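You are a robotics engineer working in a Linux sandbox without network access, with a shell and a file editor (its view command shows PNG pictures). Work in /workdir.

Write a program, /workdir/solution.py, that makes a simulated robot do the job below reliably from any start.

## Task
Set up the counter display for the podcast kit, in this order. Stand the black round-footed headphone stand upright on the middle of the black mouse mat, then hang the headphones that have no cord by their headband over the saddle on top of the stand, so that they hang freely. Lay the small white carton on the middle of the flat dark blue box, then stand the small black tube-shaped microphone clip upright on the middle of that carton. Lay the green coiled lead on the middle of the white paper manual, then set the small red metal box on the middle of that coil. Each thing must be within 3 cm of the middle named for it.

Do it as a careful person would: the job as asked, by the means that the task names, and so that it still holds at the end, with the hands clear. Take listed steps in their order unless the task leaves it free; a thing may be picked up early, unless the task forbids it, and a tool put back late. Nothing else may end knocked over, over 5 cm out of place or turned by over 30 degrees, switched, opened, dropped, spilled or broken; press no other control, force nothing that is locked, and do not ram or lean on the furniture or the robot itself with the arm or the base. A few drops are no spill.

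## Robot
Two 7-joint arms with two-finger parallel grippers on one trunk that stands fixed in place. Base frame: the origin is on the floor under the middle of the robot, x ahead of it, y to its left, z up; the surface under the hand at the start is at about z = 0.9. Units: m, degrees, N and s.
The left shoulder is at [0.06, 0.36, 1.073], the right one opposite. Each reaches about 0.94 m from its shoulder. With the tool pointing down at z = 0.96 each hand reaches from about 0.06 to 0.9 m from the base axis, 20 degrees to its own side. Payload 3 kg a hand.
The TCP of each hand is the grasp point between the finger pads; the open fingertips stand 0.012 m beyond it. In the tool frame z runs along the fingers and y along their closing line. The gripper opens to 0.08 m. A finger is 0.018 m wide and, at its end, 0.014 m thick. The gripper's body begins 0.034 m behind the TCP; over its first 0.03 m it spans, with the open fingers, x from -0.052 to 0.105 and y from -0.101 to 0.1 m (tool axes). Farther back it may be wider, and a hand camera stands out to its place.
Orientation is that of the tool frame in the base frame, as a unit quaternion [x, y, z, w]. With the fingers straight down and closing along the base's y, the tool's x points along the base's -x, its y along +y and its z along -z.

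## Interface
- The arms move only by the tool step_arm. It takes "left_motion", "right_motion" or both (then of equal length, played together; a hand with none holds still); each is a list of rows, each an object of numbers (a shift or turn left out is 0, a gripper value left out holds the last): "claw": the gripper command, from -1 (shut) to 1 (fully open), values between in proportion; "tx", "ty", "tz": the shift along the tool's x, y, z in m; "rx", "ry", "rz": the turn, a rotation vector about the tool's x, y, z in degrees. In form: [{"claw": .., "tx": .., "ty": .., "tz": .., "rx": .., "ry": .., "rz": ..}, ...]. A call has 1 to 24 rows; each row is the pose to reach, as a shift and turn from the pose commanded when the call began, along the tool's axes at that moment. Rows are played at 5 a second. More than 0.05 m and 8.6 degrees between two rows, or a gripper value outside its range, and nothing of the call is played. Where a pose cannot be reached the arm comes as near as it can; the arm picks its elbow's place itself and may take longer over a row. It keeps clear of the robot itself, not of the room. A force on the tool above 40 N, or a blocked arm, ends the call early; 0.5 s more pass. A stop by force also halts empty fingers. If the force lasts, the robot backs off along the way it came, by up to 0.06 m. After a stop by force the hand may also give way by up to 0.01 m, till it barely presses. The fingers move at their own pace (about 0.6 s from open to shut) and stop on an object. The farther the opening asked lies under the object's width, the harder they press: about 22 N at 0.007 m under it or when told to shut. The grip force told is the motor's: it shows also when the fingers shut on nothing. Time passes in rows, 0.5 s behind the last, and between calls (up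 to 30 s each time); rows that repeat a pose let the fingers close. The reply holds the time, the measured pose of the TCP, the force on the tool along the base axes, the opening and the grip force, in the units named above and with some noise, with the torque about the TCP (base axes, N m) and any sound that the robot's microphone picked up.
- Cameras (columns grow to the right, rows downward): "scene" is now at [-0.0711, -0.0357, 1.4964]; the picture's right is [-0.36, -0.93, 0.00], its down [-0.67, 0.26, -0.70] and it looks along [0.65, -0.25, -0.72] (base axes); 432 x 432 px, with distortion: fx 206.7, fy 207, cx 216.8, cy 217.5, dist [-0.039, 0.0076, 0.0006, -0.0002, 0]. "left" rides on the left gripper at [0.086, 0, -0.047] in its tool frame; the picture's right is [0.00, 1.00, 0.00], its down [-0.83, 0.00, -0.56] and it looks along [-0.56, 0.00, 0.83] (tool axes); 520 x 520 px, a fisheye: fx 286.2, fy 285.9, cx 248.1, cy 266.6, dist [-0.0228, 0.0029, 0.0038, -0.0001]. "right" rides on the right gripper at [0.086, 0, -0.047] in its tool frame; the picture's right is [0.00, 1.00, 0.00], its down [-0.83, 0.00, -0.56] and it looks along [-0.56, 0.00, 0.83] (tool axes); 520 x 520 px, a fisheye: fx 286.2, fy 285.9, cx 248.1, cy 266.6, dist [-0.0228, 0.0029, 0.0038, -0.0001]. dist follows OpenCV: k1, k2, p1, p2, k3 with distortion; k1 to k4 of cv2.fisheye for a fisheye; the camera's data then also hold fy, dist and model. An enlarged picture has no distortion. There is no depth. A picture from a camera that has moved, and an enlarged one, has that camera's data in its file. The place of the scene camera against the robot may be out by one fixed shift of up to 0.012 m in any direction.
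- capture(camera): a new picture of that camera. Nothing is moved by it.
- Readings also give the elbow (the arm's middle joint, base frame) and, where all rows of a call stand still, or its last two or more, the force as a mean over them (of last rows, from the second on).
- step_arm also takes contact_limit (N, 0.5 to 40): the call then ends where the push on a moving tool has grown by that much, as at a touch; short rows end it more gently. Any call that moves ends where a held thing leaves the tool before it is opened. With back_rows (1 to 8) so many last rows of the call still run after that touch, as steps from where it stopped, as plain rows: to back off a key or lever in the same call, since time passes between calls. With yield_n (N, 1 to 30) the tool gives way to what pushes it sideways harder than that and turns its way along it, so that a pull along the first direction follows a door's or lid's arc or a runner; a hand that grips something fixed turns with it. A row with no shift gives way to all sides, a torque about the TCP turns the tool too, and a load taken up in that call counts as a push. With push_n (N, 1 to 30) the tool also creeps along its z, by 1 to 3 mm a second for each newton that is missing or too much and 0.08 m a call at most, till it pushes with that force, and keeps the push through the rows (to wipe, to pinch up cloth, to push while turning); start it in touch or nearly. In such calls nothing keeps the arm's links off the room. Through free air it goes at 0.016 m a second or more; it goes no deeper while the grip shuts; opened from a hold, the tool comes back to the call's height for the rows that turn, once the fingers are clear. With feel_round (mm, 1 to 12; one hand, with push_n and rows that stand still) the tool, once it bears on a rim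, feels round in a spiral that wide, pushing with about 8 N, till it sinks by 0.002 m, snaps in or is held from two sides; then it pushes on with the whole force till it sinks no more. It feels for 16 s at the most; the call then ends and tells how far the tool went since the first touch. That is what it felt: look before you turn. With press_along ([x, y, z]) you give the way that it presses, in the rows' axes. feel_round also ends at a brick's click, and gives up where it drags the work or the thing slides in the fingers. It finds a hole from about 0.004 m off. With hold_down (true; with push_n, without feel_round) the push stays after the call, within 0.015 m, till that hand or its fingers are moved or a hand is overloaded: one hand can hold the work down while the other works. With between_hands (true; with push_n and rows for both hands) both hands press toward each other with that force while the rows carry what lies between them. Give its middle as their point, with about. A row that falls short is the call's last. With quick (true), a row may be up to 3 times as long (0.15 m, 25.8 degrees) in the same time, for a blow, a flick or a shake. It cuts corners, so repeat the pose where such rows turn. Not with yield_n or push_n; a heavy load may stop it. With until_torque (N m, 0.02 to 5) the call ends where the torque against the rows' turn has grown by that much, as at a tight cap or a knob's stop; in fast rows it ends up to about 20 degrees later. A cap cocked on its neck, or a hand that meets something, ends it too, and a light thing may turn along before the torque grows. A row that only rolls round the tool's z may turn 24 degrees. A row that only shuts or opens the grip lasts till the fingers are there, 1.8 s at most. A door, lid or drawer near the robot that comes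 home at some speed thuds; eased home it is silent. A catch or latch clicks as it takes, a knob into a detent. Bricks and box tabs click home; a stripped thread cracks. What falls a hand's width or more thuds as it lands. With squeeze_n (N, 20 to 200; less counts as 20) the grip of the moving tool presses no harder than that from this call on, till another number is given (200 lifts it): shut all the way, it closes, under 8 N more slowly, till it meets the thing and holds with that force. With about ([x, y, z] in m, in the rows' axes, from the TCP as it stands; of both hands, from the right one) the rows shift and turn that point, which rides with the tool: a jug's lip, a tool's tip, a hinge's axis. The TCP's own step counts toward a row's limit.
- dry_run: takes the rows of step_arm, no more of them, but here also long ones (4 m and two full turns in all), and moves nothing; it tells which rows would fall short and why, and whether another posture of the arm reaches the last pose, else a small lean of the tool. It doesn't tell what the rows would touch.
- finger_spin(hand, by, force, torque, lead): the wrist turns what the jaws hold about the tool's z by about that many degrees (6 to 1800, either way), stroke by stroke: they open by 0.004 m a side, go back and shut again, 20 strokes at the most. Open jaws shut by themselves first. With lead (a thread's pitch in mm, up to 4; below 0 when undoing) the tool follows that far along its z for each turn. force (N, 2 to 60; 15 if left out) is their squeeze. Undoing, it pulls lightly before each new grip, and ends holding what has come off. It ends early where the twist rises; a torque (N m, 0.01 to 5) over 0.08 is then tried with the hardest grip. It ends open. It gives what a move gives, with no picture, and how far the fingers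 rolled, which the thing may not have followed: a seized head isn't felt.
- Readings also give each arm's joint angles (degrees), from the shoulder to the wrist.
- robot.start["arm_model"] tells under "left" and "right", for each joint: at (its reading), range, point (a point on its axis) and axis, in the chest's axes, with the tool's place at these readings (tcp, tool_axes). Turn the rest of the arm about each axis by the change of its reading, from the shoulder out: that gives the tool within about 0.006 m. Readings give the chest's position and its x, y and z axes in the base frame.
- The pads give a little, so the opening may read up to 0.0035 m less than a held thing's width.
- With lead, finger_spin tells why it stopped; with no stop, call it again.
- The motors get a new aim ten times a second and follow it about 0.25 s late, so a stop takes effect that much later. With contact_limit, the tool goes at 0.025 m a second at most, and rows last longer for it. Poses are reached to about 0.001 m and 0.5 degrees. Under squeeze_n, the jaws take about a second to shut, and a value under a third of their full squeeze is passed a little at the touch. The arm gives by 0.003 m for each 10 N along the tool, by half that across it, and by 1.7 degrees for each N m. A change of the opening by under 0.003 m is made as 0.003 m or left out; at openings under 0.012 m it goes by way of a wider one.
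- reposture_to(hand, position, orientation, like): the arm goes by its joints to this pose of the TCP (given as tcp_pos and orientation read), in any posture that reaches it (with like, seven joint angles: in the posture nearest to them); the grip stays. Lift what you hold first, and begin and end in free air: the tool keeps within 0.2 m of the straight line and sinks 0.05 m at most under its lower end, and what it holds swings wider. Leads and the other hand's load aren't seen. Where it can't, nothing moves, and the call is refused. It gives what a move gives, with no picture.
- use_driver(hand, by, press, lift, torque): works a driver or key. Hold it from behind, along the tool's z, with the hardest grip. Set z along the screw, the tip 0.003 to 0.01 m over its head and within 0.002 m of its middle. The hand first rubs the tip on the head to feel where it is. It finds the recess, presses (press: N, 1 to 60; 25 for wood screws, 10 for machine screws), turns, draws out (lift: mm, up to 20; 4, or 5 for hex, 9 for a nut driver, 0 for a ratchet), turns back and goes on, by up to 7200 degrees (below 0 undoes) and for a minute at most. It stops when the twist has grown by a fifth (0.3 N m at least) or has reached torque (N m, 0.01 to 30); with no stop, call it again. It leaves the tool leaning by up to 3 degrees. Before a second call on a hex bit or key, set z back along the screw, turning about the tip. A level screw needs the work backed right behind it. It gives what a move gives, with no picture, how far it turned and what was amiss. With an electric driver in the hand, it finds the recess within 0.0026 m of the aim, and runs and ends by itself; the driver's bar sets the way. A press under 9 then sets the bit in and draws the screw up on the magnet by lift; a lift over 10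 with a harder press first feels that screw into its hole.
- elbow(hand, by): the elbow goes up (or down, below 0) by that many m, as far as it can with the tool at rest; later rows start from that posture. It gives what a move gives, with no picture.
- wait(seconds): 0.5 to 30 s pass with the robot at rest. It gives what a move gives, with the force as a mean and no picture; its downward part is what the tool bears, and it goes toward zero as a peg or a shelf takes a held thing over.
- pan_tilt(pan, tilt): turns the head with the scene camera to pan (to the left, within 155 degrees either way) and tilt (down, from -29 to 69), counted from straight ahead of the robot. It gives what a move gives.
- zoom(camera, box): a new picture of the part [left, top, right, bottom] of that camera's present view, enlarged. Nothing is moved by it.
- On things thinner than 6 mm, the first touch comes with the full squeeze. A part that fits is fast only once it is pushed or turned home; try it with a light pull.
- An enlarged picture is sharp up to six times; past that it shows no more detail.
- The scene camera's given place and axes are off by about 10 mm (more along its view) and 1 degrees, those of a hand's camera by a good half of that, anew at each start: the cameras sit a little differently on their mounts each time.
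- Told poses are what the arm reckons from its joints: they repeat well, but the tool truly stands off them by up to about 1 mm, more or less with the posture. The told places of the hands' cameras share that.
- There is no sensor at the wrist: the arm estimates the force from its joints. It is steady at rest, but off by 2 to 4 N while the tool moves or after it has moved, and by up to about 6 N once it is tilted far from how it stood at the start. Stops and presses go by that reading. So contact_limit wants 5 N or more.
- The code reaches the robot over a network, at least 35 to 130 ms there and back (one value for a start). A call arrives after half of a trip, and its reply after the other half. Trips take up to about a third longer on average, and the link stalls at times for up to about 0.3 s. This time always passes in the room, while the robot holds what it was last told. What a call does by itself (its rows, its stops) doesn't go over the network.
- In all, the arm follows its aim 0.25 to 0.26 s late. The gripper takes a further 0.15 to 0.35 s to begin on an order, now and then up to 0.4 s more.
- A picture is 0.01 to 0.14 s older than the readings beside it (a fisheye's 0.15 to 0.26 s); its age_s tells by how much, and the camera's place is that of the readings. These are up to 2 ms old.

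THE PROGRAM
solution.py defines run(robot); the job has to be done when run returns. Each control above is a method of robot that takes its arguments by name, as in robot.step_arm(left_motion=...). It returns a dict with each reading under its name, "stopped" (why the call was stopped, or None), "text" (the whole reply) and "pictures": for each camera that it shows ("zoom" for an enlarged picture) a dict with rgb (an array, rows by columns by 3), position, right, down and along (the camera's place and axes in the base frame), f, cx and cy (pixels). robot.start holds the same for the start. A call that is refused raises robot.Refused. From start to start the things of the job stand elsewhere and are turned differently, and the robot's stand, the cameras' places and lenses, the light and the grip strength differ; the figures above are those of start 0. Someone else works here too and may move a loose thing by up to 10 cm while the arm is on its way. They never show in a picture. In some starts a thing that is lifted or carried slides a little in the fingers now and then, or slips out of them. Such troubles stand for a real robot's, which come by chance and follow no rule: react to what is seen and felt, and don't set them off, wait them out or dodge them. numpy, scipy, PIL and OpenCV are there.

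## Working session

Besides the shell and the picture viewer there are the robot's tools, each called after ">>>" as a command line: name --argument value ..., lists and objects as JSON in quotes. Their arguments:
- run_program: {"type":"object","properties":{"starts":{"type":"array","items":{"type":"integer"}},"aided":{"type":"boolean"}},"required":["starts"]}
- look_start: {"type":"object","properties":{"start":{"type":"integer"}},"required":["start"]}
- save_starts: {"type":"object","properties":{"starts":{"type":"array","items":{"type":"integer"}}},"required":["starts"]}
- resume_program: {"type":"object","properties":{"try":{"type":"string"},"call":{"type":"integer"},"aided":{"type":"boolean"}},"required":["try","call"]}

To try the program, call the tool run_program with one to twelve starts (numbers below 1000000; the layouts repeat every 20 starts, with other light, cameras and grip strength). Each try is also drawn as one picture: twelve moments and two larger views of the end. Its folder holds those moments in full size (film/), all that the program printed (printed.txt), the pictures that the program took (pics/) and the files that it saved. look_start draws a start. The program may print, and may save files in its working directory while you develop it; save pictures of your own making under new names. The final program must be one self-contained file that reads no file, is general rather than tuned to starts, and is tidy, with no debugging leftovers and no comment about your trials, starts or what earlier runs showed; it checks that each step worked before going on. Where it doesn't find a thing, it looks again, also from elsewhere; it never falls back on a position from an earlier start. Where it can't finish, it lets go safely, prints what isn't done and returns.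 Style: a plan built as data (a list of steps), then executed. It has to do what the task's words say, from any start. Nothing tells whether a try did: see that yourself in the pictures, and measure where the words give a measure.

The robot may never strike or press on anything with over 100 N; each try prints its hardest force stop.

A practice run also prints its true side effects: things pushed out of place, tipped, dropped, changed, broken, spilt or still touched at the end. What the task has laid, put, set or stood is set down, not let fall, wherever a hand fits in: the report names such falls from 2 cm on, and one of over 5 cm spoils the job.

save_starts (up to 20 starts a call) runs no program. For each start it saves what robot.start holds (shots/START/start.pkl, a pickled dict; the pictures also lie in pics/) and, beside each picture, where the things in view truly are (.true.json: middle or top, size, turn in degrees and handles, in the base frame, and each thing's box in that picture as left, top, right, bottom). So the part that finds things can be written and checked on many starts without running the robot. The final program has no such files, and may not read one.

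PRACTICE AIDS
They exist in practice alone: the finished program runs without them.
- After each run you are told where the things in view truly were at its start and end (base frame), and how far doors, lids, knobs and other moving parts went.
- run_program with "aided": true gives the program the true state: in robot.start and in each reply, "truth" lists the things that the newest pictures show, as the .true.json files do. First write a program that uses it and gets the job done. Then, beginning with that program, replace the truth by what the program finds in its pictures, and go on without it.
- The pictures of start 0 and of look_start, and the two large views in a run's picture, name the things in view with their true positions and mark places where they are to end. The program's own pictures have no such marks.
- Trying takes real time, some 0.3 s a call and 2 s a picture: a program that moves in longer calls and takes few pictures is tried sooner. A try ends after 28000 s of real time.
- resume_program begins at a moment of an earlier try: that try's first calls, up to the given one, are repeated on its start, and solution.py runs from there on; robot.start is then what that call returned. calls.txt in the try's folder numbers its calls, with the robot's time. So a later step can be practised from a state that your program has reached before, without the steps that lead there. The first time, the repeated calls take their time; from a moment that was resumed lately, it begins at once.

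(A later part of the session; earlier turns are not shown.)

```bash
cd /workdir/dev; cat parts/p7_worker.py parts/p8_plan.py
```

```text
# ------------------------------------------------------------------------------------------------
# Doing the work
# ------------------------------------------------------------------------------------------------

TRIES = 12  # transfers begun for one step, at the most
CENTRED = 0.015  # a thing that is farther from its place is set down anew
ALLOWED = 0.027  # the same for one that hangs, bears another, or has had all its tries
OVERSHOOT = 0.012  # how far below its expected place a thing is lowered in search of a touch
PRESS = 10  # N, on a thing that is dragged


class Worker:
    """Carries out steps, and checks each of them."""

    def __init__(self, robot):
        self.body = Body(robot)
        self.figure, self.eyes = self.body.figure, Eyes(self.body)
        self.world = self.planner = None

    # Looking about

    def survey(self):
        """Finds the counter and the things, from where the hands start and from further places."""
        eyes = self.eyes
        views = [eyes.view_of(self.body.robot.start["pictures"][camera], camera) for camera in CAMERAS]
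        jaws = eyes.jaws_in(views)

        def add_view(hand):
            views.extend(eyes.look(hand))
            jaws.extend(eyes.jaws_in(views[-1:]))

        with contextlib.suppress(Trouble):
            self.body.follow("right", LOOKOUTS["right"])
        add_view("right")
        eyes.find_counter(views, jaws)
        self.world, self.planner = eyes.world, Planner(eyes.world, self.figure)
        for hand, places in (("right", PARKS), ("left", LOOKOUTS), ("left", PARKS)):
            with contextlib.suppress(Trouble):
                self.go(hand, self.planner.posture_at(hand, places[hand]))
                add_view(hand)
        views.extend(eyes.look("scene"))
        eyes.find_all(views, jaws)
        self.find_lost(views)

    def review(self):
        """Brings all things up to date by all cameras, with the hands out of the way."""
        self.clear_hands()
        views = self.eyes.look(*CAMERAS)
        lost = [thing for thing in self.world.things.values() if thing.lost]
        for thing in lost:
            self.eyes.locate(thing, views)
        for thing in self.world.others(None):
            self.eyes.follow(thing, views, PLAIN if thing in lost else SURE)
        self.find_lost(views)

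    def find_lost(self, views):
        """Looks for the lost things in these views, and for the unclear ones from further places."""
        lost = [thing for thing in self.world.things.values() if thing.lost]
        unclear = [thing for thing in lost if self.eyes.locate(thing, views) < PLAIN]
        for thing in unclear:
            thing.lost, more = True, list(views)
            for hand, lookouts in self.lookouts_for(thing) if thing.misses < 2 else ():
                with contextlib.suppress(Trouble):
                    self.park(OTHER[hand])
                    self.go(hand, self.planner.posture_at(hand, lookouts))
                    more += self.eyes.look(hand)
                if self.eyes.locate(thing, more) > LIKELY:
                    break
            else:
                thing.misses += 1

    def lookouts_for(self, thing):
        """Hands, each with poses to look from: at the thing's last place, then all over the counter."""
        places = [(self.world.front + 0.33, y) for y in (-0.65, -0.3, 0.1, 0.45)]
        if thing.pose is not None:
            places.insert(0, thing.middle()[:2])
        return [("left" if y > -0.1 else "right",
                 [shift(x, y, z) @ turn("z", yaw) @ shift(-0.1) @ POINTING_DOWN
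                  for z in (1.22, 1.32) for yaw in (0, -40, 40)]) for x, y in places]

    # Moving an empty arm

    def go(self, hand, posture):
        way = None if posture is None else self.planner.transit(hand, posture)
        if way is None:
            raise Trouble(f"the {hand} arm has no clear way")
        for stop in way:
            self.body.reposture(hand, stop)

    def park(self, hand):
        """Takes an arm out of the way; where that fails, once more from a little higher up."""
        park = self.planner.parks[hand]
        if np.abs(self.figure.postures[hand] - park).max() > np.radians(15):
            try:
                self.go(hand, park)
            except Trouble:
                self.body.follow(hand, [raised(self.figure.tools[hand], ABOVE)])
                self.go(hand, park)

    def withdraw(self, hand):
        """Draws the fingers back and up, as far as the arm reaches."""
        with contextlib.suppress(Trouble):
            self.body.follow(hand, way_to(self.figure.tools[hand])[1:], step=0.03)

    def clear_hands(self):
        for hand in HANDS:
            with contextlib.suppress(Trouble):
                self.park(hand)

    # Working through the plan

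    def offset(self, step):
        """How far the step's thing is from its place; infinite if it does not rest on its base."""
        thing, base = self.world.things[step.thing], self.world.things[step.base]
        if thing.lost or base.lost or thing.held_by:
            return np.inf
        place = inverse(base.pose) @ thing.pose
        distance = length(place[:2, 3])
        level = max(tilt(place), tilt(base.pose)) < 15 and abs(place[2, 3] - step.height) < 0.01
        return distance if level and distance < base.kind.solid.radius else np.inf

    def pending(self, plan, tries):
        """The steps that are still to be done and can be, in their order."""
        things = self.world.things
        steps, unfit = [], {name for name, thing in things.items() if thing.lost}
        for step in plan:
            bears = any(later.base == step.thing and np.isfinite(self.offset(later)) for later in plan)
            hangs = any(step.entry) and np.isfinite(self.offset(step))
            final = bears or hangs or tries[step] >= TRIES
            centred = 0 if things[step.thing].fell else CENTRED + step.aside / 2
            if self.offset(step) < (ALLOWED if final else centred):
                continue
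            if final or unfit & {step.thing, step.base}:
                unfit.add(step.thing)
            else:
                steps.append(step)
        return steps

    def execute(self, plan):
        """Makes one transfer after another, each followed by a review, until nothing is pending."""
        tries = dict.fromkeys(plan, 0)
        while steps := self.pending(plan, tries):
            tries[steps[0]] += 1
            try:
                self.transfer(*self.choose(steps))
            except Trouble as trouble:
                print(f"{steps[0].words}: {trouble}")
            self.review()

    def choose(self, steps):
        """The next thing to move, its base (None for the counter) and the transfer."""
        step = steps[0]
        thing, base = self.world.things[step.thing], self.world.things[step.base]
        early = self.planner.early_move(steps)
        if early:
            return early[0], None, early[1]
        goals = self.planner.goals(step, steps[1:])
        direct = self.planner.transfer(thing, base, goals)
        cost = direct.cost - goals[0].cost if direct else np.inf
        staged = self.planner.staging(step) if cost > EASY else None
        if staged and staged.cost + (1 if tilt(staged.goal.pose) < 45 else 3) < cost:
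            return thing, None, staged
        if direct:
            return thing, base, direct
        freeing = self.planner.removal(thing, base) or self.planner.slide(thing)
        if freeing is None:
            raise Trouble(f"no way to move the {thing.name}")
        return thing, None, freeing

    def transfer(self, thing, base, transfer):
        """Takes a thing and sets it down on its base; puts it back where that cannot be done."""
        hold, planned = transfer.hold, transfer.goal
        anchor = np.eye(4) if base is None else inverse(base.pose)

        def goal():
            change = anchor if base is None else base.pose @ anchor
            return Goal(change @ planned.pose, change[:3, :3] @ planned.entry)

        self.approach(thing, hold)
        if hold.grip.opening == 0:
            self.drag(thing, hold.hand, (planned.pose - thing.pose)[:3, 3] * [1, 1, 0])
            return
        origin = thing.pose
        self.take(thing, hold)
        try:
            self.deliver(thing, base, transfer, goal)
            self.release(thing, hold.grip.opening, goal().pose)
        finally:
            if thing.held_by:
                self.put_back(thing, hold.grip, origin)

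    # Taking

    def aim(self, thing, hold, demanded):
        """The tool's pose at the grip, by a close look at the thing; and the view taken."""
        views = self.eyes.look(hold.hand)
        self.eyes.follow(thing, views, demanded)
        tool = min((thing.pose @ turn("z", spin) @ hold.grip.tool
                    for spin in range(0, 360, thing.kind.symmetry)), key=lambda tool: gap(tool, hold.tool)[1])
        distance, angle = gap(tool, hold.tool)
        if thing.lost or distance > 0.015 or angle > 12:
            thing.alarms += not thing.lost
            raise Trouble(f"{thing.name} not where it was")
        return tool, views

    def approach(self, thing, hold):
        """Brings the open hand round the thing, correcting its aim by each look on the way."""
        hand, arm = hold.hand, self.figure.arms[hold.hand]
        self.park(OTHER[hand])
        posture = hold.posture
        for tool in way_to(hold.tool)[1:]:
            posture = arm.toward(posture, tool, 4)
        self.go(hand, posture)
        tool, views = self.aim(thing, hold, LIKELY)
        self.eyes.check_top(thing, views[0])
        self.eyes.check_others(thing, views)
        try:
            self.body.follow(hand, [backed(tool, HOVER)], hold.grip.opening)
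            tool, _ = self.aim(thing, hold, LIKELY)
            self.body.follow(hand, [backed(tool, HOVER - 0.012)])
            if self.body.feel(hand, tool, 0.005):
                if gap(self.figure.tools[hand], tool)[0] > 0.006:
                    shun(hold.grip, thing.kind)
                    raise Trouble(f"the fingers met something on their way to the {thing.name}")
                self.body.follow(hand, [backed(self.figure.tools[hand], 0.002)])
            distance, angle = gap(self.aim(thing, hold, GONE)[0], self.figure.tools[hand])
            if distance > 0.01 or angle > 10:
                raise Trouble(f"{thing.name} not between the fingers")
        except Trouble:
            self.body.follow(hand, way_to(tool)[1:])
            raise

    def take(self, thing, hold):
        hand = hold.hand
        self.body.set_jaws(hand, 0)
        tool = self.figure.tools[hand]
        if abs(self.figure.widths[hand] - hold.grip.width) > 0.006:
            shun(hold.grip, thing.kind)
            thing.lost = True
            if self.figure.widths[hand] < 0.003:
                thing.voids += (tool[:3, 3],)
            self.body.set_jaws(hand, hold.grip.opening)
            self.withdraw(hand)
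            raise Trouble(f"the fingers did not close on the {thing.name} as they should")
        nominals = [inverse(hold.grip.tool) @ turn("z", spin) for spin in range(0, 360, thing.kind.symmetry)]
        nominal = min(nominals, key=lambda in_hand: gap(tool @ in_hand, thing.pose)[1])
        slid = (inverse(tool) @ thing.pose - nominal)[:3, 3] * [1, 0, 1]
        thing.held_by, thing.pose, thing.voids = hand, tool @ moved(nominal, slid), ()

    def drag(self, thing, hand, way):
        """Slides a thing along the counter, with the shut fingers pressing on its top."""
        tools = self.figure.tools
        if self.body.feel(hand, raised(tools[hand], -0.015), 0.002):
            self.body.play(hand, sampled([tools[hand]] * 4 + [moved(tools[hand], way)], 0.006), push_n=PRESS)
            thing.pose, thing.lost = moved(thing.pose, way), True
        self.withdraw(hand)

    # Carrying and setting down

    @contextlib.contextmanager
    def holding(self, thing):
        """Has a held thing go with the hand, and checks by the fingers that it is still held."""
        hand = thing.held_by
        in_hand, width = inverse(self.figure.tools[hand]) @ thing.pose, self.figure.widths[hand]
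        try:
            yield hand
        except Trouble:
            self.body.call("wait", seconds=1)
            raise
        finally:
            thing.pose = self.figure.tools[hand] @ in_hand
            if abs(self.figure.widths[hand] - width) > min(0.007, width / 2):
                self.let_go(thing)
                raise Trouble(f"{thing.name} slipped in the fingers")

    def carry(self, thing, route, step=0.03):
        with self.holding(thing) as hand:
            self.body.follow(hand, route, step=step)

    def route_to(self, thing, grip, goal):
        hand = thing.held_by
        hold = Hold(hand, grip, self.figure.tools[hand], self.figure.postures[hand])
        return self.planner.route(thing, hold, goal, 30)[0]

    def tool_for(self, thing, pose):
        """The tool's pose that brings the held thing to this pose."""
        return pose @ inverse(thing.pose) @ self.figure.tools[thing.held_by]

    def watch(self, thing, base):
        """Looks whether the held thing has slid, and whether its base is still in its place."""
        views = self.eyes.look(thing.held_by)
        self.eyes.follow_held(thing, views)
        if base:
            if self.eyes.refit(base, views).quality < SURE:
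                views += self.eyes.look(OTHER[thing.held_by], "scene")
            self.eyes.follow(base, views, LIKELY)
            if base.lost:
                self.eyes.locate(base, views)
            if base.lost:
                raise Trouble(f"{base.name} not where it was")

    def deliver(self, thing, base, transfer, goal):
        """Carries the held thing to its goal and lowers it until it rests there."""
        spare_route = transfer.route
        for highest in (0.014, 0.014, CLEAR, CLEAR):
            aimed = goal()
            route, spare_route = self.route_to(thing, transfer.hold.grip, aimed) or spare_route, None
            if route is None:
                raise Trouble(f"no clear way for the {thing.name}")
            self.carry(thing, route)
            self.watch(thing, base)
            if aimed.entry.any() and gap(goal().pose, aimed.pose)[0] < 0.015:
                over = self.tool_for(thing, raised(goal().pose, CLEAR))
                self.carry(thing, [moved(over, goal().entry), over], step=0.015)
                self.watch(thing, base)
            if gap(goal().pose, aimed.pose)[0] < 0.015 and self.lower(thing, goal().pose, highest):
                return
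        shun(transfer.hold.grip, thing.kind)
        raise Trouble(f"{thing.name} not coming to rest on the place meant")

    def lower(self, thing, pose, highest):
        """Lowers the held thing until it touches; tells whether it did, at most this high over the pose."""
        self.carry(thing, [self.tool_for(thing, raised(pose, CLEAR - 0.006))])
        with self.holding(thing) as hand:
            touched = self.body.feel(hand, self.tool_for(thing, raised(pose, -OVERSHOOT)), 0.002)
        return touched and thing.pose[2, 3] < pose[2, 3] + highest

    def release(self, thing, opening, seat):
        """Opens the hand and draws it away from the thing."""
        hand = thing.held_by
        self.body.set_jaws(hand, opening)
        thing.held_by, thing.seat, thing.fell, thing.alarms = None, seat, False, 0
        thing.pose = thing.seated()
        self.withdraw(hand)

    def put_back(self, thing, grip, origin):
        """Sets a held thing down where it was taken from, or else where it is."""
        if thing.kind.axle and tilt(origin) < 10:
            origin = reclined(thing.kind, [origin], RECLINE)[0]
        with contextlib.suppress(Trouble):
            route = self.route_to(thing, grip, Goal(raised(origin, 0.02)))
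            if route:
                self.carry(thing, route)
        if thing.held_by:
            self.let_go(thing)

    def let_go(self, thing):
        """Sets down whatever the fingers still have of the thing, and draws the hand away."""
        hand = thing.held_by
        thing.held_by, thing.lost, thing.fell, thing.alarms = None, True, True, 0
        if self.figure.widths[hand] > 0.003:
            way_down = thing.kind.bottom(thing.pose) - COUNTER_TOP + OVERSHOOT
            self.body.feel(hand, raised(self.figure.tools[hand], -way_down), 0.004)
            self.body.set_jaws(hand, min(self.figure.widths[hand] + 0.02, FULL_OPENING))
        self.withdraw(hand)
# ------------------------------------------------------------------------------------------------
# The job
# ------------------------------------------------------------------------------------------------

PLAN = [
    Step("stand the headphone stand on the mouse mat", "stand", "mat", height=0.003),
    Step("hang the headphones over the stand's saddle", "headphones", "stand", height=0.022,
         turns=(0, 180), entry=(0, -0.075, 0)),
    Step("lay the carton on the blue box", "carton", "blue box", height=0.05, crosswise=0.6),
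    Step("stand the microphone clip on the carton", "clip", "carton", height=0.06),
    Step("lay the coiled lead on the manual", "coil", "manual", height=0.008),
    Step("set the red box on the coil", "red box", "coil", height=0.029, turns=(25, 155, 205, 335),
         aside=0.014),
]


def run(robot):
    worker = Worker(robot)
    try:
        worker.survey()
        worker.execute(PLAN)
        worker.clear_hands()
    except Trouble as trouble:
        print("stopped:", trouble)
    for step in PLAN:
        done = worker.world is not None and worker.offset(step) < ALLOWED
        print("done:" if done else "NOT DONE:", step.words)
```

```bash
cd /workdir; awk '/\[330.7/,/\[371.9/' runs/049_start112/log.txt | cut -c1-250; cat runs/049_start112/printed.txt | tail -20; ls runs/049_start112
```

```text
[330.7 #172] reposture_to l dq 1 [0.38 0.32 1.42] w 0.0653 g 0.1 F [0.2, 0.5, -2.4] 
[330.7 #173] capture left frame 71
[330.7 #174] capture right frame 72
[330.7 #175] capture scene frame 73
[330.7 #175] REVIEWED 1 1 1 inf inf inf 0.7s
[330.7 #175] CHOOSE clip -> carton right cost 0.2/0.8 lean 15 h 3 1.4s
[336.8 #176] reposture_to r dq 2 [0.442 0.282 1.076] w 0.0799 g 0.0 F [0.0, 0.0, -0.6] 
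[336.8 #177] capture right frame 74
[336.8 #177]   follow clip  q 0.90 n 43 moved 2 mm 4 at [0.454 0.288 0.935] y6 t0 ERR 0 -1 0 a0 (tilt 0)
[339.3 #178] step_arm r rows 4 [0.441 0.28  1.007] w 0.0647 g 0.0 F [0.2, 0.0, -0.2] 
[339.3 #179] capture right frame 75
[339.3 #179]   follow clip  q 0.90 n 43 moved 1 mm 0 at [0.453 0.289 0.936] y5 t0 ERR -1 0 1 a0 (tilt 0)
[340.5 #180] step_arm r rows 2 [0.445 0.282 0.995] w 0.0647 g 0.1 F [0.2, 0.3, 0.3] 
[342.9 #181] step_arm r rows 9 guard [0.453 0.289 0.953] w 0.0647 g 0.1 F [-0.4, 0.4, -1.3] 
[342.9 #182] capture right frame 76
[342.9 #182]   follow clip  q 0.87 n 34 moved 1 mm 2 at [0.455 0.289 0.935] y7 t0 ERR 1 0 0 a0 (tilt 0)
[345.1 #183] step_arm r rows 2 [0.453 0.289 0.953] w 0.036 g 31.8 F [-0.9, 0.1, -1.4] 
[350.6 #184] step_arm r rows 24 [ 0.695 -0.041  1.085] w 0.036 g 32.1 F [-0.6, 0.3, -0.4] 
[353.2 #185] step_arm r rows 10 [ 0.786 -0.165  1.086] w 0.036 g 32.5 F [-1.5, 0.8, -1.1] 
[353.2 #186] capture right frame 77
[353.2 #186]   held clip q 0.78 n 18 moved 9 mm 7 at [ 0.791 -0.164  1.065] y-7 t6 ERR 5 0 22 a0 (tilt 1)
[353.2 #187] capture left frame 78
[353.2 #188] capture scene frame 79
[353.2 #188]   follow carton LOST q 0.38 n 220 moved 0 mm 0 at [ 0.787 -0.164  0.98 ] y142 t0 ERR -30 35 0 a2 (tilt 0)
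[353.2 #188]   seek carton 0.25 q 0.94 n 172 at [ 0.817 -0.199  0.981] y139 t0 ERR 0 0 1 a0 (tilt 0) 1.2s
[353.2 #188]   LOCATE carton  q 0.94 v 3 at [ 0.817 -0.199  0.981] y139 t0 ERR 0 0 1 a0 (tilt 0) 1.2s
[357.4 #189] step_arm r rows 8 [ 0.814 -0.199  1.089] w 0.036 g 32.3 F [0.2, 0.1, -0.4] 
[357.4 #190] capture right frame 80
[357.4 #190]   held clip q 0.78 n 18 moved 0 mm 0 at [ 0.817 -0.199  1.068] y-10 t0 ERR 7 0 21 a0 (tilt 6)
[357.4 #190]   follow carton  q 0.87 n 89 moved 2 mm 0 at [ 0.816 -0.198  0.98 ] y139 t0 ERR -1 1 0 a0 (tilt 0)
[358.7 #191] step_arm r rows 2 [ 0.813 -0.198  1.087] w 0.036 g 32.1 F [1.0, -0.9, 6.4] 
[360.1 #192] step_arm r rows 17 guard [ 0.813 -0.198  1.088] w 0.036 g 31.6 F [0.1, -0.1, 1.4] stopped in row 4 (right hand): the force on the tool changed by as much as was asked; the commanded pose now lies on the row's line, as far along as the to
[360.1 #192]   lowered False dz 22.2
[361.8 #193] step_arm r rows 5 [ 0.813 -0.199  1.088] w 0.036 g 31.7 F [-0.4, 0.4, 3.2] 
[361.8 #194] capture right frame 81
[361.8 #194]   held clip q 0.78 n 18 moved 0 mm 0 at [ 0.816 -0.198  1.067] y-10 t0 ERR 7 1 21 a0 (tilt 6)
[361.8 #194]   follow carton  q 0.87 n 89 moved 0 mm 0 at [ 0.816 -0.198  0.98 ] y139 t0 ERR -1 1 0 a0 (tilt 0)
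[363.1 #195] step_arm r rows 2 [ 0.813 -0.199  1.087] w 0.036 g 32.7 F [-0.5, -0.3, 11.2] 
[364.6 #196] step_arm r rows 17 guard [ 0.813 -0.199  1.087] w 0.036 g 31.9 F [-0.7, -0.1, 3.2] stopped in row 5 (right hand): the force on the tool changed by as much as was asked; the commanded pose now lies on the row's line, as far along as the t
[364.6 #196]   lowered True dz 21.7
[366.1 #197] step_arm r rows 2 [ 0.813 -0.198  1.086] w 0.065 g 0.0 F [-0.5, -0.3, -0.5] 
[368.2 #198] step_arm r rows 8 [ 0.804 -0.2    1.198] w 0.065 g 0.0 F [0.4, 0.4, -1.1] 
[371.9 #199] reposture_to r dq 1 [ 0.38 -0.5   1.42] w 0.065 g 0.1 F [0.0, 1.3, -0.7] 
stand the headphone stand on the mouse mat: stand slipped in the fingers
stand the headphone stand on the mouse mat: stand not where it was
lay the carton on the blue box: carton slipped in the fingers
lay the carton on the blue box: carton not where it was
lay the carton on the blue box: carton lying another way up
stand the microphone clip on the carton: clip slipped in the fingers
lay the coiled lead on the manual: coil slipped in the fingers
lay the coiled lead on the manual: coil slipped in the fingers
set the red box on the coil: red box slipped in the fingers
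NOT DONE: lay the carton on the blue box
calls.txt
film
film.png
log.txt
pics
printed.txt
rec.pkl
solution.py
```

```bash
cd /workdir/dev; cat parts/p6_body.py; cat debug.py
```

```text
# ------------------------------------------------------------------------------------------------
# Moving and looking
# ------------------------------------------------------------------------------------------------

CAMERAS = (*HANDS, "scene")
MOST_ROWS = 24
TOUCH = 6  # N
CERTAIN, PLAIN, SURE, LIKELY, GONE = 0.95, 0.9, 0.8, 0.65, 0.45  # shares of an outline borne out
ENOUGH = 25  # points of an outline that tell whether the thing is there
STRAY = (0.25, 2.0)  # how far from its last place a thing is looked for, first and then
LOOKOUTS = {
    "left": [shift(0.38, y, 1.42) @ turn("z", 35) @ POINTING_DOWN for y in (0.15, 0.08, 0.0)],
    "right": [shift(0.36, -0.58, 1.4) @ turn("z", -35) @ POINTING_DOWN],
}


class Trouble(Exception):
    """Something has not gone as planned."""


class Body:
    """The robot's controls, in terms of poses."""

    def __init__(self, robot):
        self.robot, self.figure = robot, Figure(robot.start)

    def call(self, control, **arguments):
        try:
            reply = getattr(self.robot, control)(**arguments)
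        except self.robot.Refused as refusal:
            raise Trouble(f"{control} was refused: {refusal}") from refusal
        self.figure.read(reply)
        return reply

    def play(self, hand, poses, opening=None, **options):
        """Plays the poses as rows; tells why they were stopped, if they were."""
        claw = {} if opening is None else {"claw": 2 * opening / FULL_OPENING - 1}
        for first in range(0, len(poses), MOST_ROWS):
            local = inverse(self.figure.tools[hand]) @ np.array(poses[first:first + MOST_ROWS])
            numbers = np.c_[local[:, :3, 3], np.degrees(rotation_vector(local[:, :3, :3]))].tolist()
            rows = [dict(zip(("tx", "ty", "tz", "rx", "ry", "rz"), row), **claw) for row in numbers]
            stopped = self.call("step_arm", **{hand + "_motion": rows}, **options)["stopped"]
            if stopped:
                return stopped
        return None

    def follow(self, hand, route, opening=None, step=0.045):
        """Moves the tool along a route, easing into and out of each of its legs."""
        poses = []
        for start, end in zip([self.figure.tools[hand]] + list(route), route):
            distance, angle = gap(start, end)
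            count = int(np.ceil(1.5 * max(distance / step, angle / 8) - 0.02))
            poses += [between(start, end, 3 * share ** 2 - 2 * share ** 3)
                      for share in np.linspace(0, 1, count + 1)[1:]]
        stopped = self.play(hand, poses + [route[-1]], opening)
        distance, angle = gap(self.figure.tools[hand], route[-1])
        if stopped or distance > 0.008 or angle > 4:
            raise Trouble(stopped or "the arm fell short of its aim")

    def feel(self, hand, end, step):
        """Moves the tool straight to a pose until it touches something; tells whether it did."""
        stopped = self.play(hand, sampled([self.figure.tools[hand], end], step, 2), contact_limit=TOUCH)
        return bool(stopped)

    def set_jaws(self, hand, opening):
        claw = 2 * opening / FULL_OPENING - 1
        self.call("step_arm", **{hand + "_motion": [{"claw": claw}] * 2})

    def reposture(self, hand, posture):
        tool = self.figure.arms[hand].pose(posture)
        reply = self.call("reposture_to", hand=hand, position=tool[:3, 3].tolist(),
                          orientation=Rotation.from_matrix(tool[:3, :3]).as_quat().tolist(),
                          like=np.degrees(posture).tolist())
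        if reply["stopped"]:
            raise Trouble(reply["stopped"])


class Eyes:
    """Takes pictures, and keeps what is known of the things in step with them."""

    def __init__(self, body):
        self.body, self.figure = body, body.figure
        self.mounts = {camera: np.zeros(6) for camera in CAMERAS}
        self.world = self.vision = None

    def view_of(self, picture, camera):
        view = View(picture, camera, self.mounts[camera])
        view.hide(self.figure.covers(view))
        return view

    def look(self, *cameras):
        return [self.view_of(self.body.call("capture", camera=camera)["pictures"][camera], camera)
                for camera in cameras]

    def jaws_in(self, views):
        """The open pads of the hands whose views these are, each with a view that shows them."""
        return [(Thing("pads", OPEN_PADS, self.figure.tools[view.camera]),
                 View(view.picture, view.camera, view.mount)) for view in views if view.camera in HANDS]

    def find_counter(self, views, jaws):
        """Places the room by the counter's front edge and its right end."""
        Vision(World(0, 0)).calibrate(views, jaws)
        hands = [view for view in views if view.camera in HANDS]
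        front, _ = strongest_step(hands, 0, np.arange(0.05, 0.45, 0.002), np.arange(-0.8, 0.6, 0.01))
        right, _ = strongest_step([view for view in views if view.camera == "right"], 1,
                                  np.arange(-1.45, -0.7, 0.003), front + np.arange(0.03, 0.35, 0.005))
        self.world = World(front, right)
        self.vision = Vision(self.world)

    @staticmethod
    def accept(thing, sighting):
        thing.pose, thing.seat, thing.lost = sighting.pose, sighting.seat, False

    def find_all(self, views, jaws):
        """Finds the things that stand on the counter and the cameras' offsets, in rounds: as the
        offsets become known, the things that are still unsure are searched for anew."""
        counter = [(COUNTER_TOP, self.world.bounds(0.02))]
        for trusted, demanded in ((SURE, SURE), (SURE, LIKELY), (SURE, GONE), (CERTAIN, LIKELY)):
            unsure = [thing for thing in self.world.things.values()
                      if thing.lost or self.vision.quality(thing, thing.pose, views)[0] < trusted]
            for thing in unsure:
                thing.pose, thing.lost = None, True
            for thing in unsure:
                sighting = self.vision.search(thing, views, counter, slack=0.004)
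                if sighting.quality > demanded:
                    self.accept(thing, sighting)
            if unsure:
                self.vision.calibrate(views, jaws)
        for thing in self.world.others(None):
            sighting = self.vision.sighting(thing, thing.seated(), views, 0.002)
            self.accept(thing, self.vision.best_twin(thing, sighting, views, 0.002))
        self.vision.calibrate(views, jaws)
        for thing in self.world.others(None):
            if tilt(thing.pose) > 1:
                thing.seat = thing.pose

    def refit(self, thing, views):
        """The best fit of a resting thing at its known place, or a clearly better one beside it.
        A single view is believed the less, the less it shows and the more false alarms there were."""
        seat, best, bar = thing.seated(), UNSEEN, -1
        for reaches, handicap in ((REACHES[3:], 0), ((), 0.03), (REACHES, 0.02)):
            sighting = self.vision.sighting(thing, seat, views, 0.003, leeway(0.3), reaches)
            leap = ramp(gap(sighting.pose, seat)[0], 0.004, 0.01) if len(views) == 1 else 0
            doubt = 0.1 + 8 / max(sighting.tested, 1) + 0.2 * thing.alarms
            score = sighting.quality - handicap - doubt * leap
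            if score > bar:
                best, bar = sighting, score
            if bar > PLAIN:
                break
        return best

    def seek(self, thing, views, reach):
        """The best sighting of the thing within reach of its last place, resting in any way."""
        bounds = self.world.bounds()
        if thing.pose is not None:
            around = thing.middle()[:2, None] + [-reach, reach]
            bounds = np.clip(around, bounds[:, :1], bounds[:, 1:])
        sighting = self.vision.search(thing, views, self.world.floors(thing, bounds), thing.kind.rests)
        if sighting.quality > GONE:
            sighting = self.vision.best_twin(thing, sighting, views, 0.003)
            if tilt(sighting.pose) > 45:
                sighting = self.vision.loose_fit(thing, sighting.pose, views, REACHES[2:] + REACHES[3:])
        if 0.3 < sighting.quality < 0.95:
            sighting = self.vision.askew(thing, sighting, views)
        return sighting

    def locate(self, thing, views):
        """Puts a lost thing where the views show it best; tells how well they do."""
        best = UNSEEN
        if thing.pose is not None and not thing.fell and self.vision.credible(thing, thing.pose, views):
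            best = self.refit(thing, views)
        bar = max(best.quality + 0.1, LIKELY)
        for reach in STRAY:
            elsewhere = self.seek(thing, views, reach)
            if elsewhere.quality > bar:
                best, bar = elsewhere, elsewhere.quality + 0.05
            if best.quality > PLAIN:
                break
        if best.quality > LIKELY:
            if thing.pose is not None and gap(best.pose, thing.pose)[0] > 0.01:
                thing.alarms = 0
            self.accept(thing, best)
        return best.quality

    @staticmethod
    def judge(thing, quality, demanded):
        """Marks a thing as lost if it shows too poorly; each false alarm makes that less strict."""
        if quality < demanded - 0.12 * thing.alarms:
            thing.lost, thing.alarms = True, thing.alarms + 1

    def follow(self, thing, views, demanded):
        """Brings a resting thing's pose up to date, or marks it as lost."""
        sighting = self.refit(thing, views)
        if sighting.tested > ENOUGH:
            if sighting.quality > LIKELY:
                self.accept(thing, sighting)
            self.judge(thing, sighting.quality, demanded)

    def check_others(self, thing, views):
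        """Raises Trouble if one of the other things, being well in view, has left its place."""
        for other in self.world.others(thing):
            quality, tested = self.vision.quality(other, other.pose, views, 0.006)
            if tested > max(ENOUGH, other.kind.solid.radius / 0.0015):
                self.judge(other, quality, GONE)
                if other.lost:
                    raise Trouble(f"{other.name} not where it was")

    def check_top(self, thing, view):
        """Raises Trouble if a box that has fallen shows by its print that it lies another way up."""
        if thing.kind.printed and (tilt(thing.pose) > 80 or thing.fell and tilt(thing.pose) < 10):
            sighting = self.vision.by_print(thing, view)
            if sighting:
                self.accept(thing, sighting)
                raise Trouble(f"{thing.name} lying another way up")

    def follow_held(self, thing, views):
        """Brings the pose of a thing in the hand up to date, where it has slid down in the fingers."""
        axes = self.figure.tools[thing.held_by][:3, :3]
        pose = self.vision.refine(thing, thing.pose, views, np.array([0.005, 0.001, 0.005, 2, 8, 2]), axes)
        before, after = (self.vision.quality(thing, place, views)[0] for place in (thing.pose, pose))
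        if after > max(before + 0.2, LIKELY) and thing.kind.middle(pose)[2] < thing.middle()[2] + 0.003:
            thing.pose = pose


# ---------------- development logging ----------------
import pickle, time
_NAMES={'blue box':'adapter box','red box':'direct box','coil':'coiled lead','manual':'manual','carton':'microphone carton','headphones':'spare headphones','mat':'mouse mat','stand':'headphone stand','clip':'microphone clip'}
_D={'truth':{}, 'clock':0,'frames':[],'worker':None,'n':0,'calls':[]}
_print=print
def _log(*a):
    with open('log.txt','a') as f: _print('[%5.1f #%d]'%(_D['clock'],_D['n']),*a,file=f)
def print(*a):
    _log('PRINT',*a)
    if not str(a[0]).startswith('done'): _print(*a)
def _err(t,pose=None):
    pose=t.pose if pose is None else pose
    e=_D['truth'].get(_NAMES.get(t.name))
    if pose is None: return 'none'
    s='at %s y%d t%d'%(np.round(t.kind.middle(pose),3),heading(pose),tilt(pose))
    if e is None: return s
    d=(t.kind.middle(pose)-np.array(e['centre']))*1000
    a=(heading(pose)-e['yaw']+t.kind.symmetry/2)%t.kind.symmetry-t.kind.symmetry/2
    return s+' ERR %d %d %d a%d (tilt %s)'%(*np.round(d),round(a),e.get('tilt'))
def _wrap(cls,name,after=None,before=None):
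    f=getattr(cls,name)
    def g(self,*a,**k):
        t=time.process_time(); b=before(self,*a,**k) if before else None
        r=f(self,*a,**k)
        if after: after(self,r,b,time.process_time()-t,*a,**k)
        return r
    setattr(cls,name,g)
def _state():
    w=_D['worker']; F=w.figure; W=w.eyes.world
    return dict(tools=dict(F.tools),postures=dict(F.postures),widths=dict(F.widths),mounts={k:v.copy() for k,v in w.eyes.mounts.items()},
        corner=(W.front,W.right) if W else None,things={n:(t.pose,t.seat,t.held_by,t.lost) for n,t in W.things.items()} if W else {},truth=dict(_D['truth']),clock=_D['clock'],n=_D['n'])
def _call(self,r,b,dt,control,**k):
    _D['clock']=r.get('clock',_D['clock']); _D['n']+=1
    if control=='capture':
        if 'truth' in r: _D['truth']={t['name']:t for t in r['truth']}
        c=k['camera']; _D['frames'].append(dict(_state(),camera=c,picture=r['pictures'][c])); _log('capture',c,'frame',len(_D['frames'])-1)
        return
    h=k.get('hand') or ('left' if 'left_motion' in k else 'right')
    _D['calls'].append((control,k,{a:v for a,v in r.items() if a not in('pictures','truth')}))
    ex=''
    if control=='reposture_to': ex=' dq %.0f'%np.abs(np.array(k['like'])-r[h+'_joint angles']).max()
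    if control=='step_arm': ex=' rows %d%s'%(len(k[h+'_motion']),' guard' if 'contact_limit' in k else '')
    snd=[l for l in r['text'].split('\n') if 'sound' in l.lower() or 'thud' in l.lower()]
    _log(control,h[0]+ex,np.round(r[h+'_tcp_pos'],3),'w',r[h+'_width'],'g',r[h+'_grip_force'],'F',r[h+'_ft_force'],r['stopped'] or '',*snd)
_wrap(Body,'call',_call)
def _follow(self,r,b,dt,t,views,demanded):
    q=self.vision.quality(t,t.pose,views,0.003); d=gap(b,t.pose)
    if len(views)==1 or t.lost or q[0]<0.85 or d[0]>0.004:
        _log('  follow',t.name,'LOST' if t.lost else '','q %.2f n %d'%q,'moved %.0f mm %.0f'%(d[0]*1000,d[1]),_err(t))
_wrap(Eyes,'follow',_follow,lambda self,t,*a,**k:t.pose)
_wrap(Eyes,'locate',lambda self,r,b,dt,t,views:_log('  LOCATE',t.name,'LOST' if t.lost else '','q %.2f v %d'%(r,len(views)),_err(t),'%.1fs'%dt))
_wrap(Eyes,'follow_held',lambda self,r,b,dt,t,views:_log('  held',t.name,'q %.2f n %d'%self.vision.quality(t,t.pose,views),'moved %.0f mm %.0f'%(gap(b,t.pose)[0]*1000,gap(b,t.pose)[1]),_err(t)),lambda self,t,*a,**k:t.pose)
_wrap(Eyes,'seek',lambda self,r,b,dt,t,views,reach:_log('  seek',t.name,reach,'q %.2f n %d'%(r.quality,r.tested),_err(t,r.pose) if r.pose is not None else '','%.1fs'%dt))
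def _all(self,r,b,dt,views,jaws):
    _log('corner',self.world.front,self.world.right,'%.1fs'%dt,{k:np.r_[v[:3]*1000,np.degrees(v[3:])].round(1).tolist() for k,v in self.mounts.items()})
    for t in self.world.things.values(): _log('  ',t.name,'LOST' if t.lost else 'q %.2f n %d '%self.vision.quality(t,t.pose,views)+_err(t))
_wrap(Eyes,'find_all',_all)
_wrap(Worker,'choose',lambda self,r,b,dt,steps:_log('CHOOSE',r[0].name,'->',r[1].name if r[1] else 'counter',r[2].hold.hand,'cost %.1f/%.1f lean %d h %d'%(r[2].hold.cost,r[2].cost,180-tilt(r[2].hold.tool),100*(r[2].route[-4][2,3]-r[2].hold.tool[2,3])+.5 if r[2].route else -1),'%.1fs'%dt))
_wrap(Worker,'review',lambda self,r,b,dt:(_log('REVIEWED',' '.join('%.0f'%(1000*self.offset(s)) for s in PLAN),'%.1fs'%dt),_dump()))
_wrap(Worker,'survey',before=lambda self:_D.update(worker=self))
_wrap(Worker,'lower',lambda self,r,b,dt,t,pose,*a:_log('  lowered',r,'dz %.1f'%((t.pose[2,3]-pose[2,3])*1000)))
def _dump():
    pickle.dump(dict(frames=_D['frames'],calls=_D['calls'],start=_D['start']),open('rec.pkl','wb'))
_run=run
def run(robot):
    _D['start']=dict(robot.start)
    if 'truth' in robot.start: _D['truth']={t['name']:t for t in robot.start['truth']}
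    try: _run(robot)
    finally: _dump()
_DROP={}
_carry=Worker.carry
def _carry2(self,thing,route,**k):
    if thing.name in _DROP and len(route)>2:
        share=_DROP.pop(thing.name); hand=thing.held_by
        tools=sampled(route); n=min(int(share*len(tools)),len(tools)-1)
        _carry(self,thing,[route[0]]+list(tools[:n+1]))
        with self.holding(thing):
            _log('PRACTICE DROP',thing.name)
            self.body.set_jaws(hand,min(self.figure.widths[hand]+0.02,0.08)); self.body.follow(hand,[raised(self.figure.tools[hand],0.02)]); self.body.set_jaws(hand,0)
    return _carry(self,thing,route,**k)
Worker.carry=_carry2
_RESUME=None; _ONLY=None; _SET={}
_run2=run
class _Proxy:
    def __init__(s,r,start): s._r=r; s.start=start
    def __getattr__(s,n): return getattr(s._r,n)
def run(robot):
    if _RESUME:
        R=pickle.load(open('/workdir/runs/%s/rec.pkl'%_RESUME[0],'rb')); f=R['frames'][_RESUME[1]]
        robot=_Proxy(robot,{**R['start'],**robot.start})
        def survey(w):
            _D['worker']=w; w.figure.read(w.body.call('wait',seconds=0.5))
            for c,m in f['mounts'].items(): w.eyes.mounts[c][:]=m
            w.world=w.eyes.world=World(*f['corner']); w.eyes.vision=Vision(w.world); w.planner=Planner(w.world,w.figure)
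            for n,(p,s,h,l) in f['things'].items():
                t=w.world.things[n]; t.pose,t.seat,t.held_by,t.lost=p,s,h,l; t.fell=l
            for n,(p,l) in _SET.items():
                t=w.world.things[n]; t.pose=t.seat=p; t.lost=t.fell=l
            w.review()
        Worker.survey=survey
    if _ONLY:
        PLAN[:]=[s for s in PLAN if s.thing in _ONLY]
    _run2(robot)
_DRAG=[]
_choose=Worker.choose
def _choose2(self,steps):
    if steps[0].thing in _DRAG:
        _DRAG.remove(steps[0].thing); t=self.world.things[steps[0].thing]
        s=self.planner.slide(t)
        if s:
            _log('PRACTICE DRAG',t.name,s.hold.hand,np.round((s.goal.pose-t.pose)[:3,3],3),'lean %d'%(180-tilt(s.hold.tool)))
            return t,None,s
    return _choose(self,steps)
Worker.choose=_choose2
_RANDROP=[]
_run3=run
def run(robot):
    for k,n in enumerate(_RANDROP): _DROP[n]=np.random.default_rng(k+int(abs(robot.start['pictures']['scene']['position'][0])*1e6)).uniform(0,0.7)
    _run3(robot)
```

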